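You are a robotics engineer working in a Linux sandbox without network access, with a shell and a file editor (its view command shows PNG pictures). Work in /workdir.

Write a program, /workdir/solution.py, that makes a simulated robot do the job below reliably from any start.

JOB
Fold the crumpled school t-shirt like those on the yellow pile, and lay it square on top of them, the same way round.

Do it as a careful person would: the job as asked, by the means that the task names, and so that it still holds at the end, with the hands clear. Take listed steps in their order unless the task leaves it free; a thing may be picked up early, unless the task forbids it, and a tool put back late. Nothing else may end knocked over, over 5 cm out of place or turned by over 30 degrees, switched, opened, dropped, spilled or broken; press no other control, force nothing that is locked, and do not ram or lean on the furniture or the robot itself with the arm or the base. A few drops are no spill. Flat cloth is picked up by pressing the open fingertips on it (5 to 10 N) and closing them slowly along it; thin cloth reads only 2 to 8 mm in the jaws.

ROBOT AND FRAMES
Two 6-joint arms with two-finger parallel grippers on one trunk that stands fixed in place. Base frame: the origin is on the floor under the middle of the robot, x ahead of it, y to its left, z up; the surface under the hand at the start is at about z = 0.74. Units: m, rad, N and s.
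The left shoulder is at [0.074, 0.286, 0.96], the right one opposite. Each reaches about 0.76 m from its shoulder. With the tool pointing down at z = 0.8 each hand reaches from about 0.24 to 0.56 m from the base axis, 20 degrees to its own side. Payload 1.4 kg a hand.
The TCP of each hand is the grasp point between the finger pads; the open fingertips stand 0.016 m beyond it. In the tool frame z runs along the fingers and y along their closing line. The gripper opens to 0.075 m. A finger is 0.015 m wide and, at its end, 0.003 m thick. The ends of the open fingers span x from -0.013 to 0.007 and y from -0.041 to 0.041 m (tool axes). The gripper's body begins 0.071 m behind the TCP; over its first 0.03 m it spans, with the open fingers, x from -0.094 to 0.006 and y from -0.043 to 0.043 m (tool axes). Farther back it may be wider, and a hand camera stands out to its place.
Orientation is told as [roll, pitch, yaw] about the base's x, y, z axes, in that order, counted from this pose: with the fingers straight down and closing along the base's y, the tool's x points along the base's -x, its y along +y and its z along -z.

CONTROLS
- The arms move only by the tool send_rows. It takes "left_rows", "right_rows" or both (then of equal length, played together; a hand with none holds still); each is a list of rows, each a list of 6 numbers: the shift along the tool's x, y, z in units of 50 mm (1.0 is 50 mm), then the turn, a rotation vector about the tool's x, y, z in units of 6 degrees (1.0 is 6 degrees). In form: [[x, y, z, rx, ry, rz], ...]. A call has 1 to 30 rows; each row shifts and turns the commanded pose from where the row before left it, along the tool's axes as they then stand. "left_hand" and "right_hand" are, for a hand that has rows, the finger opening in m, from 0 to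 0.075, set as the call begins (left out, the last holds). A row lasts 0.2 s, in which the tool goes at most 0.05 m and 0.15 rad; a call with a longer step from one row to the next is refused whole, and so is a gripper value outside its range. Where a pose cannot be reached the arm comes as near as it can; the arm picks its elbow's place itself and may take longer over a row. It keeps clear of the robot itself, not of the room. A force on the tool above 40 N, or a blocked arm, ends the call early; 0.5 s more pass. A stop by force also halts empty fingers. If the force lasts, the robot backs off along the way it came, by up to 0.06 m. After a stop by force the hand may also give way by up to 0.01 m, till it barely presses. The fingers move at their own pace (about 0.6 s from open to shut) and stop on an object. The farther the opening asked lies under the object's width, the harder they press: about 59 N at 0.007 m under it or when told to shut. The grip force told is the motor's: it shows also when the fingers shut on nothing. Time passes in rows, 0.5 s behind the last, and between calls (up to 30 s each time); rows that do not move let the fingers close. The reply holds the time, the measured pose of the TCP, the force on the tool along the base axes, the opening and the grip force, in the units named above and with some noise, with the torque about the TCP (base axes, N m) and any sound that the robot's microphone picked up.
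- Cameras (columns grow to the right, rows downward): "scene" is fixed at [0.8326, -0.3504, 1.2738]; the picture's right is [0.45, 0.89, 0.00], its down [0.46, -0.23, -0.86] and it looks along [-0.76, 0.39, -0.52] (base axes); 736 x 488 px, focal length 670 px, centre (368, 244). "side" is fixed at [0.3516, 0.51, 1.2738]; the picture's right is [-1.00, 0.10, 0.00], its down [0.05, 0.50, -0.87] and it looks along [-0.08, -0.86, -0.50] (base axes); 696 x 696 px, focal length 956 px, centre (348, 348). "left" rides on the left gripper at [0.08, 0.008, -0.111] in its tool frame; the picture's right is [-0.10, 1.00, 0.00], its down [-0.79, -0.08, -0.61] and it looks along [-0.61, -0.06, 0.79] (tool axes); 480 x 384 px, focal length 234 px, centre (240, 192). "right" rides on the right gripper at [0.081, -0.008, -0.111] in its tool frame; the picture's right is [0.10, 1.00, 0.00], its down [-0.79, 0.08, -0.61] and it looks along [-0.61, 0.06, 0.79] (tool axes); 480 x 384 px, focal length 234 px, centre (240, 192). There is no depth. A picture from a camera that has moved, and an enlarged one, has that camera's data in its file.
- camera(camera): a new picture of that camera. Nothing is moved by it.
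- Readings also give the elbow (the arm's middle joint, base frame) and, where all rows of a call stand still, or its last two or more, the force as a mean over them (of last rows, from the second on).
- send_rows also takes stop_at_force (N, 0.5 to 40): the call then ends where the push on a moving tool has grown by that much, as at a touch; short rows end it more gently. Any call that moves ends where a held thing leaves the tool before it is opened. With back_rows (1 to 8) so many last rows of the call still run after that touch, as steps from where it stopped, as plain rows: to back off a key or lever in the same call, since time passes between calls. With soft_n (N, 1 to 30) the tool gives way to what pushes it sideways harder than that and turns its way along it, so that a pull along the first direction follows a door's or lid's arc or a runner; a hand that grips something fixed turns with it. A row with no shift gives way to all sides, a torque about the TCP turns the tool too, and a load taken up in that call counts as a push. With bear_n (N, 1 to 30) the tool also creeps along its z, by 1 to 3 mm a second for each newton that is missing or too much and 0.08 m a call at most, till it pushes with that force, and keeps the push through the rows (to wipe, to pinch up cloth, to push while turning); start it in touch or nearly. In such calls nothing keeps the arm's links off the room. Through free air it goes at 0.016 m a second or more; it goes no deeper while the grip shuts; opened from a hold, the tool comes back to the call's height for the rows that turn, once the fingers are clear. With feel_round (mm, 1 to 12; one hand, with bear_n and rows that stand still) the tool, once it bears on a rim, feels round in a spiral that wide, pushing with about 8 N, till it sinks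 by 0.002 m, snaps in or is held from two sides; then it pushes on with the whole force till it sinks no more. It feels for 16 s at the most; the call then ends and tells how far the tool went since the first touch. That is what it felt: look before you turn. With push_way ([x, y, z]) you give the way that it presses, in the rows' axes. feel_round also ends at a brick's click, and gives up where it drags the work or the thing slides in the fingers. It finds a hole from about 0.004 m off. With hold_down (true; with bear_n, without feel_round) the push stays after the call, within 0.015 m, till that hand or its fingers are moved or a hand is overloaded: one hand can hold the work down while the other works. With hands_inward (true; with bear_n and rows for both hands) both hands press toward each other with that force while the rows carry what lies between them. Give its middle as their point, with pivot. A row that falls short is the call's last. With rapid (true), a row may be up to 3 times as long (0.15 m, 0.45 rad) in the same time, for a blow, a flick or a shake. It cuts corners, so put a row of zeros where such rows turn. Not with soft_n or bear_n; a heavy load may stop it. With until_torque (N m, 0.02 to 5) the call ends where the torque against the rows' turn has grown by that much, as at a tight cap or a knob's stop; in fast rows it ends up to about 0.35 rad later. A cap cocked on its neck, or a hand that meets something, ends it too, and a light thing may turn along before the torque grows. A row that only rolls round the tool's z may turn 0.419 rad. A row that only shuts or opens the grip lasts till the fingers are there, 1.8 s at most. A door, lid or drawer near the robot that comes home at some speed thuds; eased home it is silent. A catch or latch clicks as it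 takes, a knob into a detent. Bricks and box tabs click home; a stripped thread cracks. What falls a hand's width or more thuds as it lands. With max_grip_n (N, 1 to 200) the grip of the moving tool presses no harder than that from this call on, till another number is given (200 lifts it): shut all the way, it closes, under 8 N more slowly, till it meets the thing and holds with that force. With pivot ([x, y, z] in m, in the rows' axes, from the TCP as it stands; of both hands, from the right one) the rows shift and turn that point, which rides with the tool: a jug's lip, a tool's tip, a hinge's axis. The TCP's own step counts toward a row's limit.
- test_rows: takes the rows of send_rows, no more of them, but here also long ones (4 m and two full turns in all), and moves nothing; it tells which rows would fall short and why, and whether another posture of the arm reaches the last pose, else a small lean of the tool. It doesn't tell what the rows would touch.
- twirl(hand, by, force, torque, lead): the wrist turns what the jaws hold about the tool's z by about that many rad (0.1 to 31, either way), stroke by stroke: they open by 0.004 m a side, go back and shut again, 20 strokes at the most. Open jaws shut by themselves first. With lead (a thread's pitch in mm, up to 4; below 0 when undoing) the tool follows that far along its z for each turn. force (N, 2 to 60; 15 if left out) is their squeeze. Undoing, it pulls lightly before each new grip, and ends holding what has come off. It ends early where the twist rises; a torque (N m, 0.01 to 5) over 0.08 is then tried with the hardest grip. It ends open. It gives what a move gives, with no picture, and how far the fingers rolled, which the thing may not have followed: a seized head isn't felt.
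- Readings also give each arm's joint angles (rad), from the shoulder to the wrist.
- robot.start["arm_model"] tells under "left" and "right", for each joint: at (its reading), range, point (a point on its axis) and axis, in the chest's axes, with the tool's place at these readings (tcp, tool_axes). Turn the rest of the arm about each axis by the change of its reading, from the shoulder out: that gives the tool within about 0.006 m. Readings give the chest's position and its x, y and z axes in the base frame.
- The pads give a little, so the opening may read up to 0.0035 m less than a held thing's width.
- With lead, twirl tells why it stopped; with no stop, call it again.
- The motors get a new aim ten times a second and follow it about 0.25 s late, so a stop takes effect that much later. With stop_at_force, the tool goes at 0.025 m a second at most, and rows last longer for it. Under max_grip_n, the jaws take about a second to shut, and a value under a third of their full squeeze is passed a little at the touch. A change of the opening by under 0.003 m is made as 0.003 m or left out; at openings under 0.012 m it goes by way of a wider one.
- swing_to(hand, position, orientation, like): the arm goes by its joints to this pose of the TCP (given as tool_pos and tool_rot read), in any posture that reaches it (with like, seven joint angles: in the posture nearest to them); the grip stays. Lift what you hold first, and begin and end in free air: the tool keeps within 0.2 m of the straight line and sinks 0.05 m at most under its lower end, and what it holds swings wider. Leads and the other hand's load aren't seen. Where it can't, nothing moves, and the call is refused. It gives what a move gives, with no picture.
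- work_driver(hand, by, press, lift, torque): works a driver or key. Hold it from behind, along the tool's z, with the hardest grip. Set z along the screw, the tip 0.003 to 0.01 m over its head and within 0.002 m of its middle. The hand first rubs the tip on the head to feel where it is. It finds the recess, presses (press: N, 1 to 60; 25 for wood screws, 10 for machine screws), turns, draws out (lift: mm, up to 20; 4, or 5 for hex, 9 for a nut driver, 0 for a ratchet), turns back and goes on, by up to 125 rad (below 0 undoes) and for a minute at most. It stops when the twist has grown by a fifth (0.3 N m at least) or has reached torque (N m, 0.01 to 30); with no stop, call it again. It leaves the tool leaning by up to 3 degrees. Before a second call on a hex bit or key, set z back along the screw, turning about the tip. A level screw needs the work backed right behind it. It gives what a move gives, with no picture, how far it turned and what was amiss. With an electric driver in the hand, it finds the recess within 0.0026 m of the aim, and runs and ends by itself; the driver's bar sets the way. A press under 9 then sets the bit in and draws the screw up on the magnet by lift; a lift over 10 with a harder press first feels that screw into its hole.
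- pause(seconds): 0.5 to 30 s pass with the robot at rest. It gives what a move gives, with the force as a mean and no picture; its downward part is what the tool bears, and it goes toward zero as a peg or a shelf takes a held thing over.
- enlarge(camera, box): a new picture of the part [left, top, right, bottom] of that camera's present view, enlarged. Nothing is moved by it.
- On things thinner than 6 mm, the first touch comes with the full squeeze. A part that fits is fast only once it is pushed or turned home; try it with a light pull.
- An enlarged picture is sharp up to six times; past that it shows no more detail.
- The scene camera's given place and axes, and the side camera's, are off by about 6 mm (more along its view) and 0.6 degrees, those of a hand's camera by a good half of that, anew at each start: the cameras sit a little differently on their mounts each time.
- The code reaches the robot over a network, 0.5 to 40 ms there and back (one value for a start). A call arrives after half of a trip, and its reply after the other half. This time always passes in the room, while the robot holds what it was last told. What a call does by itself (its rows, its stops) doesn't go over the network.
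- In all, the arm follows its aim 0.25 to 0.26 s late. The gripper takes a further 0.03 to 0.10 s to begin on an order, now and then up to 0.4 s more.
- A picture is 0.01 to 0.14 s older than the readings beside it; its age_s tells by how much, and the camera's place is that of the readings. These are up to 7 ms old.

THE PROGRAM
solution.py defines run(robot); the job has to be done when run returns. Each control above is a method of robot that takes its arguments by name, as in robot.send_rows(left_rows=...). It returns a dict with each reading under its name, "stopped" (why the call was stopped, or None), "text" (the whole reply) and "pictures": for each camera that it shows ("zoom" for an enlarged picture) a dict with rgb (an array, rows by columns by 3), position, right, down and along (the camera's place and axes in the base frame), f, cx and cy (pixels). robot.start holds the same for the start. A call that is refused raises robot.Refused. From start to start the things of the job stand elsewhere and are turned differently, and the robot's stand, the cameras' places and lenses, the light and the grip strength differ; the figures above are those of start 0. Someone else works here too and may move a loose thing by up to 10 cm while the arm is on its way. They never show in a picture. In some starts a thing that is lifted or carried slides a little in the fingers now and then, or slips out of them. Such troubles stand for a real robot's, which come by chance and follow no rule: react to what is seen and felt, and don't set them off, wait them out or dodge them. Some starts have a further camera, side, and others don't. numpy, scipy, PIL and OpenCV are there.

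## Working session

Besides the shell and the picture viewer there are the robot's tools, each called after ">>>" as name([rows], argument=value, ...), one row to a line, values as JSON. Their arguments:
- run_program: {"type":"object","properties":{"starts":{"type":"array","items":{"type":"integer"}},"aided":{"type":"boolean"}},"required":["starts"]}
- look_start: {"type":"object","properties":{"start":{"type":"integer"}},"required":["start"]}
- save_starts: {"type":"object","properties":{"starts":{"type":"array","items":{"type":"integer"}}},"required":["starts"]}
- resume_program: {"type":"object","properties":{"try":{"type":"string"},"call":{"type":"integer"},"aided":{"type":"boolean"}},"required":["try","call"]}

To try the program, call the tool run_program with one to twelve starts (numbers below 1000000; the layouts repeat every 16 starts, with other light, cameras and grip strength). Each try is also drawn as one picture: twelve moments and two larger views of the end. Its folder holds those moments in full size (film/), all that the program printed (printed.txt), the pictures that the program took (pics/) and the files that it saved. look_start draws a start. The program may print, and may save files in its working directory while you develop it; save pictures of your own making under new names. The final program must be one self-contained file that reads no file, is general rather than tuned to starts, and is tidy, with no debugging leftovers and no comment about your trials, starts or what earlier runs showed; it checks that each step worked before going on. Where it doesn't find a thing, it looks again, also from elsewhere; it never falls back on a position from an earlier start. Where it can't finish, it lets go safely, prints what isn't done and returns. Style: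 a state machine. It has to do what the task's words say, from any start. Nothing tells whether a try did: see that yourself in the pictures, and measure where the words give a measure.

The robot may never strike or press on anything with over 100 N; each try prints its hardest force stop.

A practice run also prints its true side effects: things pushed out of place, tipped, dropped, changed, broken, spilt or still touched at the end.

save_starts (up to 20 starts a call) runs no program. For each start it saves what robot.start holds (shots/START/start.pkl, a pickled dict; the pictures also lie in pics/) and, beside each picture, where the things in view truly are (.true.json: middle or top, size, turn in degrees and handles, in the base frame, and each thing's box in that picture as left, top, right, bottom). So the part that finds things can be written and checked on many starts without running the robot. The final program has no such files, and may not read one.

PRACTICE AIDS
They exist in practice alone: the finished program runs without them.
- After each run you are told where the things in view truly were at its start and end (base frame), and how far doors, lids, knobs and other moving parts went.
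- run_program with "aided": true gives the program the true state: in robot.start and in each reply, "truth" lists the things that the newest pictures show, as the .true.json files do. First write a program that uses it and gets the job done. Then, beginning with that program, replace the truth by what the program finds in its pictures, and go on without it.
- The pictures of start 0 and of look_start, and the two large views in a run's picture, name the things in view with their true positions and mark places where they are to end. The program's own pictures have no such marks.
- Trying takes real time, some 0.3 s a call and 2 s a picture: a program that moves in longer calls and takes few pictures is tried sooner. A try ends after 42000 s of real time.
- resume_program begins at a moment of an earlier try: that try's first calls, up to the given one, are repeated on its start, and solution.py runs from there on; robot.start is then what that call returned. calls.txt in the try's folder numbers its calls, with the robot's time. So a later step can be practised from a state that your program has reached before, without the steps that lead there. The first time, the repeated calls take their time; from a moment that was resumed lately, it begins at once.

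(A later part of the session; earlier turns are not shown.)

```bash
cd /workdir; ls; ls dev dev/src runs; wc -l dev/src/*.py
```

```text
dev
pics
runs
shots
solution.py
start0
dev:
__pycache__
big.py
bot.py
build.py
devhooks.py
dry.py
dry2.py
dry3.py
exp1.py
exp2.py
exp3.py
exp4.py
fake.py
kin.py
last.py
lg.sh
maps.py
off.py
show.py
src
src_v1
src_v2
src_v3
src_v4
tex.py
util.py

dev/src:
10_arm.py
20_sight.py
25_scene.py
30_move.py
40_shirt.py
50_job.py

runs:
002_start1
003_start12
003_start13
003_start14
003_start4
004_start0
005_start0
006_start0
007_start0
008_start0
008_start1
008_start12
008_start13
008_start15
008_start2
008_start3
008_start4
008_start5
008_start7
008_start8
008_start9
009_start0
009_start1
009_start10
009_start12
009_start15
009_start2
009_start3
009_start4
009_start5
009_start7
009_start8
009_start9
010_start0
010_start2
010_start5
010_start9
011_start2
012_start9
013_start2
014_start9
015_start2
016_start2
017_start2
018_start2
019_start2
020_start2
021_start2
022_start2
023_start2
024_start2
025_start2
  278 dev/src/10_arm.py
  227 dev/src/20_sight.py
  149 dev/src/25_scene.py
  319 dev/src/30_move.py
   69 dev/src/40_shirt.py
  433 dev/src/50_job.py
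 1475 total
```

```bash
cd /workdir; cat dev/src/10_arm.py dev/src/20_sight.py
```

```text
import itertools

import cv2
import numpy as np
from scipy import ndimage, optimize
from scipy.spatial import distance
from scipy.spatial.transform import Rotation, Slerp

# ---------------------------------------------------------------- the arms

TABLE = 0.74
SIDE = {'left': 1.0, 'right': -1.0}
OTHER = {'left': 'right', 'right': 'left'}
UP = np.array([0.0, 0.0, 1.0])
DOWN = np.diag([-1.0, 1.0, -1.0])
UPPER, FORE, FORE_BEND, WRIST, HAND, HAND_OFFSET = 0.264, 0.2522, 0.240, 0.0739, 0.1665, 0.0436
LIMITS = np.array([[-2.0, -1.536, 0.0, -1.536, -1.536, -2.059], [2.0, 2.059, 2.75, 1.536, 1.536, 2.059]])
FINGERTIP = np.array([-0.003, 0.0, 0.016])
HAND_CAMERA = np.array([0.08, 0.0, -0.111])
SHELF = np.array([[-0.15, -0.445, 0.79], [0.172, 0.445, 0.872]])
OPEN = 0.075
# Spheres (tool axes, radius) that enclose the gripper and its camera.
GRIPPER_BALLS = np.array([[-0.004, 0, -0.004, 0.016], [-0.015, 0, -0.035, 0.028], [-0.022, 0.022, -0.08, 0.032],
                          [-0.022, -0.022, -0.08, 0.032], [-0.068, 0.022, -0.078, 0.03], [-0.068, -0.022, -0.078, 0.03],
                          [-0.044, 0, -0.125, 0.04], [0.03, 0, -0.118, 0.016], [0.083, 0, -0.116, 0.024]])
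# Spread of the arm's errors: six joint zeros, the wrist's give under the gripper's weight, the camera's mount.
ERROR_SPREAD = np.r_[np.radians([0.5, 0.25, 0.25, 2.7, 1.5, 2.1, 0.45]), [0.003] * 3, np.radians([0.28] * 3)]
MID_REACH = np.array([0.45, 0.3, 0.9])


def unit(v):
    v = np.asarray(v, float)
    return v / np.maximum(np.linalg.norm(v, axis=-1, keepdims=True), 1e-9)


def dot(a, b):
    return (a * b).sum(-1)


def heading(angle):
    return np.stack([np.cos(angle), np.sin(angle)], -1)


def bearing(v):
    return np.arctan2(v[..., 1], v[..., 0])


def across(v):
    return np.stack([-v[..., 1], v[..., 0]], -1)


def wrap(angle, period=2 * np.pi):
    return (angle + period / 2) % period - period / 2


def at(xy, z):
    xy = np.asarray(xy, float)[..., :2]
    return np.concatenate([xy, np.broadcast_to(np.asarray(z, float), xy.shape[:-1])[..., None]], -1)


def turn(vector):
    vector = np.asarray(vector, float)
    return Rotation.from_rotvec(vector.reshape(-1, 3)).as_matrix().reshape(vector.shape + (3,))


def shoulder_axis(hand):
    return np.array([0.06, 0.3 * SIDE[hand], 0.96])


def posed(yaw, lean=(0.0, 0.0)):
    """Fingers down and turned by yaw, then swung by the length of lean towards its direction."""
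    yaw = np.asarray(yaw, float)
    return turn(at(-across(np.asarray(lean, float)), 0.0)) @ turn(yaw[..., None] * UP) @ DOWN


def forward(hand, q):
    """Tool place and axes for joint angles, with the joints' places and axes."""
    out, side = at(heading(q[..., 0]), 0.0), at(across(heading(q[..., 0])), 0.0)

    def link(angle):
        return np.sin(angle)[..., None] * out + np.cos(angle)[..., None] * UP

    pitch = q[..., 1:4].sum(-1)
    base = shoulder_axis(hand) + 0 * out
    shoulder = base + 0.02 * out
    elbow = shoulder + UPPER * link(q[..., 1])
    wrist = elbow + FORE * link(q[..., 1] + q[..., 2] - FORE_BEND)
    centre = wrist + WRIST * link(pitch)
    hinge = link(pitch + np.pi / 2)
    z = np.cos(q[..., 4:5]) * link(pitch) + np.sin(q[..., 4:5]) * side
    x = np.cos(q[..., 5:6]) * hinge + np.sin(q[..., 5:6]) * np.cross(z, hinge)
    places = np.stack([base, shoulder, elbow, wrist, centre, centre], -2)
    axes = np.stack([UP + 0 * out, side, side, side, hinge, z], -2)
    return centre + HAND * z + HAND_OFFSET * x, np.stack([x, np.cross(z, x), z], -1), places, axes


def inverse(hand, p, R):
    """Joint angles for a tool pose, and how far they stay inside the arm's range."""
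    x, z = R[..., 0], R[..., 2]
    w = p - HAND * z - HAND_OFFSET * x - shoulder_axis(hand)
    swing = bearing(w)
    out, side = at(heading(swing), 0.0), at(across(heading(swing)), 0.0)
    pitch = wrap(np.arctan2(dot(z, out), z[..., 2]) - 2.2) + 2.2
    r = np.hypot(w[..., 0], w[..., 1]) - 0.02 - WRIST * np.sin(pitch)
    h = w[..., 2] - WRIST * np.cos(pitch)
    span = np.hypot(r, h)
    bend = np.arccos(np.clip((span ** 2 - UPPER ** 2 - FORE ** 2) / (2 * UPPER * FORE), -1, 1))
    shoulder = np.arctan2(r, h) - np.arctan2(FORE * np.sin(bend), UPPER + FORE * np.cos(bend))
    hinge = np.cos(pitch)[..., None] * out - np.sin(pitch)[..., None] * UP
    q = np.stack([swing, shoulder, bend + FORE_BEND, pitch - shoulder - bend - FORE_BEND,
                  np.arcsin(np.clip(dot(z, side), -1, 1)), np.arctan2(dot(np.cross(hinge, x), z), dot(hinge, x))], -1)
    inside = np.minimum(q - LIMITS[0], LIMITS[1] - q).min(-1)
    return q, np.minimum(inside, 10 * (UPPER + FORE - span))


def balls(hand, q):
    """Centres and radii of spheres that enclose the arm; the gripper's come first."""
    p, R, places, axes = forward(hand, q)
    shoulder, elbow, wrist, centre = (places[..., k, :] for k in (1, 2, 3, 4))
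    links = [centre, centre - 0.05 * axes[..., 4, :], (wrist + centre) / 2]
    links += [wrist + (elbow - wrist) * s for s in np.linspace(0, 1, 6)]
    links += [elbow + (shoulder - elbow) * s for s in np.linspace(0.2, 1.3, 6)]
    gripper = p[..., None, :] + np.einsum('...ij,kj->...ki', R, GRIPPER_BALLS[:, :3])
    return (np.concatenate([gripper, np.stack(links, -2)], -2),
            np.r_[GRIPPER_BALLS[:, 3], [0.043] * 3, [0.048] * 6, [0.04] * 6])


def gap_between(one, two):
    squares = dot(one[0], one[0])[..., None] + dot(two[0], two[0])[..., None, :] - 2 * one[0] @ np.swapaxes(two[0], -1, -2)
    return (np.sqrt(np.abs(squares)) - one[1][:, None] - two[1]).min((-1, -2))


def own_gap(hand, q):
    """Least distance of the hand from the shelf, the mast, the table and its own upper arm."""
    centres, radii = balls(hand, q)
    near, size = centres[..., :12, :], radii[:12]
    shelf = np.linalg.norm(np.maximum(np.maximum(SHELF[0] - near, near - SHELF[1]), 0), axis=-1) - size
    mast = np.linalg.norm(centres[..., :2] - [-0.03, 0.0], axis=-1) - radii - 0.03
    table = near[..., 2:, 2] - size[2:] - TABLE
    arm = gap_between((centres[..., :9, :], radii[:9]), (centres[..., 15:, :], radii[15:]))
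    return np.minimum(np.minimum(shelf.min(-1), mast.min(-1)), np.minimum(table.min(-1), arm))


def shelf_distance(xy):
    return np.linalg.norm(np.maximum(np.maximum(SHELF[0, :2] - xy, xy - SHELF[1, :2]), 0), axis=-1)


def strain(hand, tips):
    """How hard fingertip places are for a hand: nothing when they are easy, and steeply rising beyond its reach."""
    radius, height = np.linalg.norm(tips[..., :2] - shoulder_axis(hand)[:2], axis=-1), tips[..., 2] - TABLE
    farthest = np.interp(height, [0, 0.05, 0.1, 0.3, 0.45, 0.6], [0.68, 0.72, 0.75, 0.76, 0.72, 0.62])
    faults = (radius - farthest, np.interp(height, [0.3, 0.5], [0.18, 0.225]) - radius,
              np.interp(height, [0.1, 0.3], [0.065, 0.035]) - shelf_distance(tips[..., :2]))
    return (radius - np.clip(radius, 0.3, 0.5)) ** 2 + 10 * np.maximum(faults, 0).sum(0)


def crowding(tips):
    """How near each hand's fingertips come to the line of the other arm."""
    total = 0
    for hand in SIDE:
        base = shoulder_axis(hand)[:2]
        arm, other = tips[hand][..., :2] - base, tips[OTHER[hand]][..., :2] - base
        gap = np.linalg.norm(other - arm * np.clip(dot(other, arm) / dot(arm, arm), 0, 1)[..., None], axis=-1)
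        total = total + 15 * np.maximum(0.22 - gap, 0) ** 2
    return total


def route_strain(tips):
    """How hard it is for both hands to go through their places together."""
    return (crowding(tips) + sum(strain(hand, places) for hand, places in tips.items())).sum(-1)


def crease_strain(ends, leans=(-0.14, 0, 0.14)):
    """How hard it is to pinch the ends of a crease, where the wrists may stand off along it only, by these lengths."""
    total = route_strain(ends)
    for hand, tip in ends.items():
        reach, away = tip[..., :2] - shoulder_axis(hand)[:2], unit(tip - ends[OTHER[hand]])[..., :2]
        least = np.min([np.linalg.norm(reach + lean * away, axis=-1) for lean in leans], 0)
        total = total + 5 * np.maximum(least - 0.47, 0).sum(-1)
    return total


def joint_effects(hand, p, R):
    """How an error of each joint, and the wrist's give, shift and turn the tool."""
    _, _, places, axes = forward(hand, inverse(hand, p, R)[0])
    effects = np.concatenate([np.cross(axes, p[..., None, :] - places), axes], -1)
    lever = places[..., 4, :] + 0.047 * R[..., 2] - places[..., 3, :]
    torque = dot(axes[..., 3, :], np.cross(lever, -11.8 * UP))
    return np.concatenate([effects, effects[..., 3:4, :] * torque[..., None, None]], -2)


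def error_basis(hand, p, R):
    """How each of the arm's errors shifts and turns the tool (or its camera); at mid reach its place reads true."""
    joints = joint_effects(hand, p, R)
    joints[..., :3] -= joint_effects(hand, MID_REACH * [1, SIDE[hand], 1], DOWN)[:, :3]
    tool = np.swapaxes(R, -1, -2)
    mount = np.concatenate([np.concatenate([tool, 0 * tool], -1),
                            np.concatenate([np.cross(tool, -(R @ HAND_CAMERA)[..., None, :]), tool], -1)], -2)
    return np.swapaxes(np.concatenate([joints, mount], -2), -1, -2)


class Arm:
    """One arm: its commanded pose, and the map between poses as read and true fingertip poses."""

    def __init__(self, hand, reading):
        self.hand = hand
        self.errors = np.zeros(len(ERROR_SPREAD))
        self.note(reading)
        self.aim = self.read
        self.unsure = True
        self.holding = False
        self.white = None

    def note(self, reading):
        angles = reading[self.hand + '_tool_rot']
        self.read = np.array(reading[self.hand + '_tool_pos']), Rotation.from_euler('xyz', angles).as_matrix() @ DOWN
        self.width = reading[self.hand + '_width']

    def _offset(self, p, R):
        return error_basis(self.hand, p, R)[..., :7] @ self.errors[:7]

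    def true(self, p, R):
        d = self._offset(p, R)
        R = turn(d[..., 3:]) @ R
        return p + d[..., :3] + R @ FINGERTIP, R

    def command(self, tip, R):
        p = tip - R @ FINGERTIP
        aim = p, R
        for _ in range(2):
            d = self._offset(*aim)
            aim = p - d[..., :3], turn(-d[..., 3:]) @ R
        return aim

    def solve(self, tip, R):
        """Joint angles for true fingertip poses and their slack: below zero a pose cannot be taken."""
        tip, R = np.broadcast_arrays(tip[..., None], R)
        q, inside = inverse(self.hand, *self.command(tip[..., 0], R))
        return q, np.minimum(inside - 0.05, 10 * own_gap(self.hand, q))

    @property
    def pose(self):
        return self.true(*self.aim)

    @property
    def tip(self):
        return self.true(*self.read)[0]

    @property
    def joints(self):
        return inverse(self.hand, *self.aim)[0]

    @property
    def balls(self):
        return balls(self.hand, self.joints)

    def axes_along(self, first, tips, yaws, tilts, firm, other):
        """Tool axes for a path, and their cost: in reach, clear of the other arm, steady, near these yaws and tilts."""
        leans, shares = np.radians(np.r_[-20:91:10, -15:31:15, -15:31:15]), np.repeat([0, 0.5, 1], [12, 4, 4])
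        outward = unit(tips[:, :2] - shoulder_axis(self.hand)[:2])
        turns = np.repeat(np.radians(np.arange(-120, 121, 15)), len(leans))
        leans = np.tile(shares[:, None] * tilts[:, None] + leans[:, None] * outward[:, None], (len(turns) // len(leans), 1))
        options = posed(yaws[:, None] + turns, leans)
        joints, slack = self.solve(tips[:, None], options)
        costs = 100 * np.maximum(0.02 - slack, 0) + 0.3 * ((leans - tilts[:, None]) ** 2).sum(-1) + firm * turns ** 2
        if other is not None:
            centres, radii = balls(self.hand, joints)
            gaps = gap_between((centres[..., :15, :], radii[:15]), (other[0][..., None, :18, :], other[1][:18]))
            costs += 30 * np.maximum(0.025 - gaps, 0)
        totals, before, choices = np.zeros(1), self.solve(tips[0], first)[0][None], []
        for q, cost in zip(joints, costs):
            steps = totals[:, None] + distance.cdist(before[:, 3:], q[:, 3:], 'sqeuclidean')
            choices.append(steps.argmin(0))
            totals, before = steps.min(0) + cost, q
        picks = [totals.argmin()]
        for choice in choices[:0:-1]:
            picks.append(choice[picks[-1]])
        return options[np.arange(len(tips)), picks[::-1]], totals.min()

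# ---------------------------------------------------------------- pictures and maps

# The open gripper in the left hand's picture, in focal lengths from the centre; mirrored for the right.
GRIPPER_OUTLINE = (np.array([(172, 154), (188, 164), (190, 294), (228, 292), (230, 266), (294, 262), (285, 152),
                             (301, 144), (440, 272), (424, 320), (396, 420), (98, 420), (102, 342), (50, 284)])
                   - [240, 192]) / 233.6


def disc(radius):
    size = 2 * int(round(radius)) + 1
    return cv2.getStructuringElement(cv2.MORPH_ELLIPSE, (size, size))


def grown(mask, radius):
    """The mask widened by so many cells, or narrowed for a radius below zero."""
    change = cv2.dilate if radius > 0 else cv2.erode
    return change(mask.astype(np.uint8), disc(abs(radius))) > 0


def blur(image, sigma):
    return cv2.GaussianBlur(image.astype(np.float32), (0, 0), sigma)


class Grid:
    """Square cells over a part of the table; rows run along x and columns along y."""

    def __init__(self, low, high, cell):
        self.low, self.cell = np.array(low, float), cell
        self.shape = tuple(np.ceil((np.array(high) - self.low) / cell).astype(int))
        self.xy = self.place(np.moveaxis(np.indices(self.shape), 0, -1))

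    def place(self, index):
        return self.low + np.asarray(index) * self.cell

    def index(self, xy):
        return (np.asarray(xy)[..., :2] - self.low) / self.cell

    def sample(self, layer, xy, order=1):
        return ndimage.map_coordinates(layer.astype(np.float32), np.moveaxis(self.index(xy), -1, 0), order=order)

    def fill(self, polygon):
        mask = np.zeros(self.shape, np.uint8)
        cv2.fillPoly(mask, [np.round(self.index(polygon)[:, ::-1] * 16).astype(np.int32)], 1, shift=4)
        return mask > 0

    def outline(self, mask):
        contours = cv2.findContours(mask.astype(np.uint8), cv2.RETR_EXTERNAL, cv2.CHAIN_APPROX_NONE)[0]
        return self.place(max(contours, key=cv2.contourArea)[:, 0, ::-1])


class View:
    """A hand camera's picture, with the pixels that show cloth and those that the robot hides."""

    def __init__(self, hand, picture, arms):
        self.hand, self.read = hand, arms[hand].read
        self.rgb = np.asarray(picture['rgb'])
        self.f, self.centre = picture['f'], np.array([picture['cx'], picture['cy']]) - 0.5
        self.given = np.array(picture['position']), np.array([picture[k] for k in ('right', 'down', 'along')])
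        self.basis = error_basis(hand, *self.read)
        self.correct(self.basis @ arms[hand].errors)
        self.clear = self._unhidden(arms[OTHER[hand]])

    def correct(self, offset):
        self.offset = offset
        R = turn(offset[3:])
        self.pivot = self.read[0] + offset[:3]
        self.position, self.axes = self.pivot + R @ (self.given[0] - self.read[0]), self.given[1] @ R.T

    def project(self, points):
        local = (points - self.position) @ self.axes.T
        depth = np.maximum(local[..., 2:], 1e-3)
        return self.centre + self.f * local[..., :2] / depth

    def ground(self, pixels, z=TABLE):
        rays = at((pixels - self.centre) / self.f, 1.0) @ self.axes
        return self.position + rays * (z - self.position[2]) / rays[..., 2:]

    def flat(self, layer, grid, z=TABLE):
        pixels = self.project(at(grid.xy, z)).astype(np.float32)
        return cv2.remap(layer.astype(np.float32), pixels, None, cv2.INTER_LINEAR)

    def quality(self, grid, z=TABLE):
        """For each cell, the squared sine of the angle under which it is seen; zero where it is not."""
        rays = at(grid.xy, z) - self.position
        return rays[..., 2] ** 2 / dot(rays, rays) * (self.flat(self.clear, grid, z) > 0.99)

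    def _unhidden(self, other):
        hidden = np.zeros(self.rgb.shape[:2], np.uint8)
        outline = self.centre + self.f * GRIPPER_OUTLINE * [SIDE[self.hand], 1]
        cv2.fillPoly(hidden, [outline.astype(np.int32)], 1)
        centres, radii = balls(other.hand, inverse(other.hand, *other.read)[0])
        ring = at(heading(np.linspace(0, 2 * np.pi, 12, endpoint=False)), 0.0)
        shell = np.r_[ring, np.roll(ring, 1, 1), np.roll(ring, 2, 1)]
        solids = [centre + shell * (radius + 0.012) for centre, radius in zip(centres, radii)]
        solids.append(np.stack(np.meshgrid(*np.linspace(*SHELF, 12).T), -1).reshape(-1, 3))
        for points in solids:
            points = points[(points - self.position) @ self.axes[2] > 0.03]
            if len(points) > 2:
                cv2.fillConvexPoly(hidden, cv2.convexHull(self.project(points).astype(np.int32)), 1)
        hidden[[0, -1]] = hidden[:, [0, -1]] = 1
        return hidden == 0

    def classify(self, white):
        self.colour = (blur(self.rgb, 0.7) + 2) / white
        red, green, blue = np.moveaxis(self.colour, -1, 0)
        self.light = self.colour.mean(-1)
        self.pale = self.colour.min(-1) > 0.72 * self.colour.max(-1)
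        self.cloth = (blue < 0.72 * green) & (green > 0.68 * red) & (self.light > 0.06)
        self.badge = (green > 1.1 * red) & (blue < 0.85 * green) & (self.light > 0.15)
        self.cloth |= self.badge

    def grain(self, grid):
        """The faint mottling of the bare table, seen from above, and where it was seen."""
        bare = self.clear & ~grown(self.cloth, 5)
        bare &= grown(grown(self.pale & (self.light > 0.58), 3), -7)
        seen = (self.flat(bare, grid) > 0.99).astype(np.float32)
        level = self.flat(np.log(self.rgb.mean(-1) + 3), grid) * seen
        wide = blur(seen, 6) + 1e-6
        fine = (blur(level, 1.2) / (blur(seen, 1.2) + 1e-6) - blur(level, 6) / wide) * seen
        return np.clip((fine - blur(fine, 6) / wide) * seen, -0.03, 0.03), seen


def table_white(views):
    """The table's colour as one camera shows it: that of the brightest pale pixels in its views."""
    pixels = np.concatenate([view.rgb[view.clear][::7] for view in views]) + 2.0
    pixels = pixels[pixels.min(1) > 0.55 * pixels.max(1)]
    light = pixels.mean(1)
    return np.median(pixels[light > 0.8 * np.percentile(light, 98)], 0).astype(np.float32)


def match_grain(one, two, half=14, reach=24):
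    """Cells of two views that show the same patch of the table."""
    box, pairs = (2 * half, 2 * half), []
    usable = (cv2.blur(one[1], box) > 0.8) & (cv2.blur(two[1], box) > 0.5)
    edge = half + reach
    usable[:edge] = usable[-edge:] = usable[:, :edge] = usable[:, -edge:] = False
    for i, j in np.argwhere(usable[::half, ::half]) * half:
        patch = one[0][i - half:i + half, j - half:j + half]
        if (np.abs(patch) > 0.0299).mean() > 0.03:
            continue
        score = cv2.matchTemplate(two[0][i - edge:i + edge, j - edge:j + edge], patch, cv2.TM_CCORR_NORMED)
        _, best, _, (u, v) = cv2.minMaxLoc(score)
        if best > 0.55 and 0 < min(u, v) and max(u, v) < 2 * reach:
            before, after = score[[v - 1, v], [u, u - 1]], score[[v + 1, v], [u, u + 1]]
            shift = np.array([v, u]) - reach + 0.5 * (before - after) / (before + after - 2 * best - 1e-9)
            pairs.append([i, j, i + shift[0], j + shift[1]])
    if len(pairs) < 4:
        return np.zeros((0, 4))
    pairs = np.array(pairs) - 0.5
    model, agreed = cv2.estimateAffinePartial2D(pairs[:, :2].copy(), pairs[:, 2:].copy(), ransacReprojThreshold=2.5)
    if model is None or agreed.sum() < 4:
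        return np.zeros((0, 4))
    return pairs[agreed[:, 0] > 0]


def ground_with_slope(view, pixels):
    """Where pixels meet the table, and how that changes with the view's offset."""
    points = view.ground(pixels)
    rays = points - view.position
    slide = np.concatenate([np.broadcast_to(np.eye(2), (len(points), 2, 2)), -(rays[:, :2] / rays[:, 2:])[..., None]], 2)
    swing = np.swapaxes(np.cross(np.eye(3), (points - view.pivot)[:, None]), 1, 2)
    return points[:, :2], np.concatenate([slide, slide @ swing], 2)


def calibrate(views, arms, grid):
    """Fit both arms' errors so that all views agree on the table; returns the table points they agree on."""
    count = len(ERROR_SPREAD)
    basis = np.zeros((6 * len(views), 2 * count))
    for k, view in enumerate(views):
        first = count * (view.hand == 'right')
        basis[6 * k:6 * k + 6, first:first + count] = view.basis
    spread = np.tile(ERROR_SPREAD, 2) ** 2
    play = np.tile([0.0008] * 3 + [0.0035] * 3, len(views)) ** 2
    prior = np.linalg.inv(basis * spread @ basis.T + np.diag(play))
    offsets = np.concatenate([view.offset for view in views])
    for _ in range(2):
        grains = [view.grain(grid) for view in views]
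        links = []
        for i, j in zip(*np.triu_indices(len(views), 1)):
            pairs = match_grain(grains[i], grains[j])
            if len(pairs):
                links.append((i, j, views[i].project(at(grid.place(pairs[:, :2]), TABLE)),
                              views[j].project(at(grid.place(pairs[:, 2:]), TABLE))))
        for step in range(8):
            normal, pull, agreed = prior.copy(), prior @ offsets, [np.zeros((0, 2))]
            for i, j, one, two in links:
                (a, slope_a), (b, slope_b) = ground_with_slope(views[i], one), ground_with_slope(views[j], two)
                miss = np.linalg.norm(a - b, axis=1)
                weight = 1 / (1 + (miss / max(0.002, 0.02 * 0.5 ** step)) ** 2) / 0.003 ** 2
                slope, rows = np.concatenate([slope_a, -slope_b], 2), np.r_[6 * i:6 * i + 6, 6 * j:6 * j + 6]
                normal[np.ix_(rows, rows)] += np.einsum('n,nia,nib->ab', weight, slope, slope)
                pull[rows] += np.einsum('n,nia,ni->a', weight, slope, a - b)
                agreed.append(a[miss < 0.003] if np.median(miss) < 0.003 else a[:0])
            offsets = offsets - np.linalg.solve(normal, pull)
            for view, offset in zip(views, offsets.reshape(-1, 6)):
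                view.correct(offset)
    errors = spread * (basis.T @ prior @ offsets)
    arms['left'].errors, arms['right'].errors = errors[:count], errors[count:]
    return np.concatenate(agreed)


class Map:
    """What several views show at one height, seen from above: cloth is what all of them take for cloth."""

    def __init__(self, views, grid, z=TABLE + 0.004):
        self.grid, self.views = grid, views
        self.seen = np.zeros(grid.shape, bool)
        bare, best = np.zeros(grid.shape, bool), np.zeros(grid.shape)
        self.colour, self.badge = np.zeros(grid.shape + (3,), np.float32), np.zeros(grid.shape, bool)
        for view in views:
            quality = view.quality(grid, z)
            seen = quality > 0.06
            self.seen |= seen
            bare |= seen & (view.flat(view.cloth, grid, z) < 0.5)
            better = seen & (quality > best)
            best[better] = quality[better]
            self.colour[better] = view.flat(view.colour, grid, z)[better]
            self.badge |= seen & (view.flat(view.badge, grid, z) > 0.5)
        self.cloth = grown(grown(self.seen & ~bare, -1), 1)
        self.badge &= self.cloth

    def blobs(self, least=0.006):
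        labels, count = ndimage.label(grown(self.cloth, 1))
        masks = [ndimage.binary_fill_holes(self.cloth & (labels == k + 1)) for k in range(count)
                 if (labels == k + 1).sum() * self.grid.cell ** 2 > least]
        return sorted(masks, key=np.sum, reverse=True)
```

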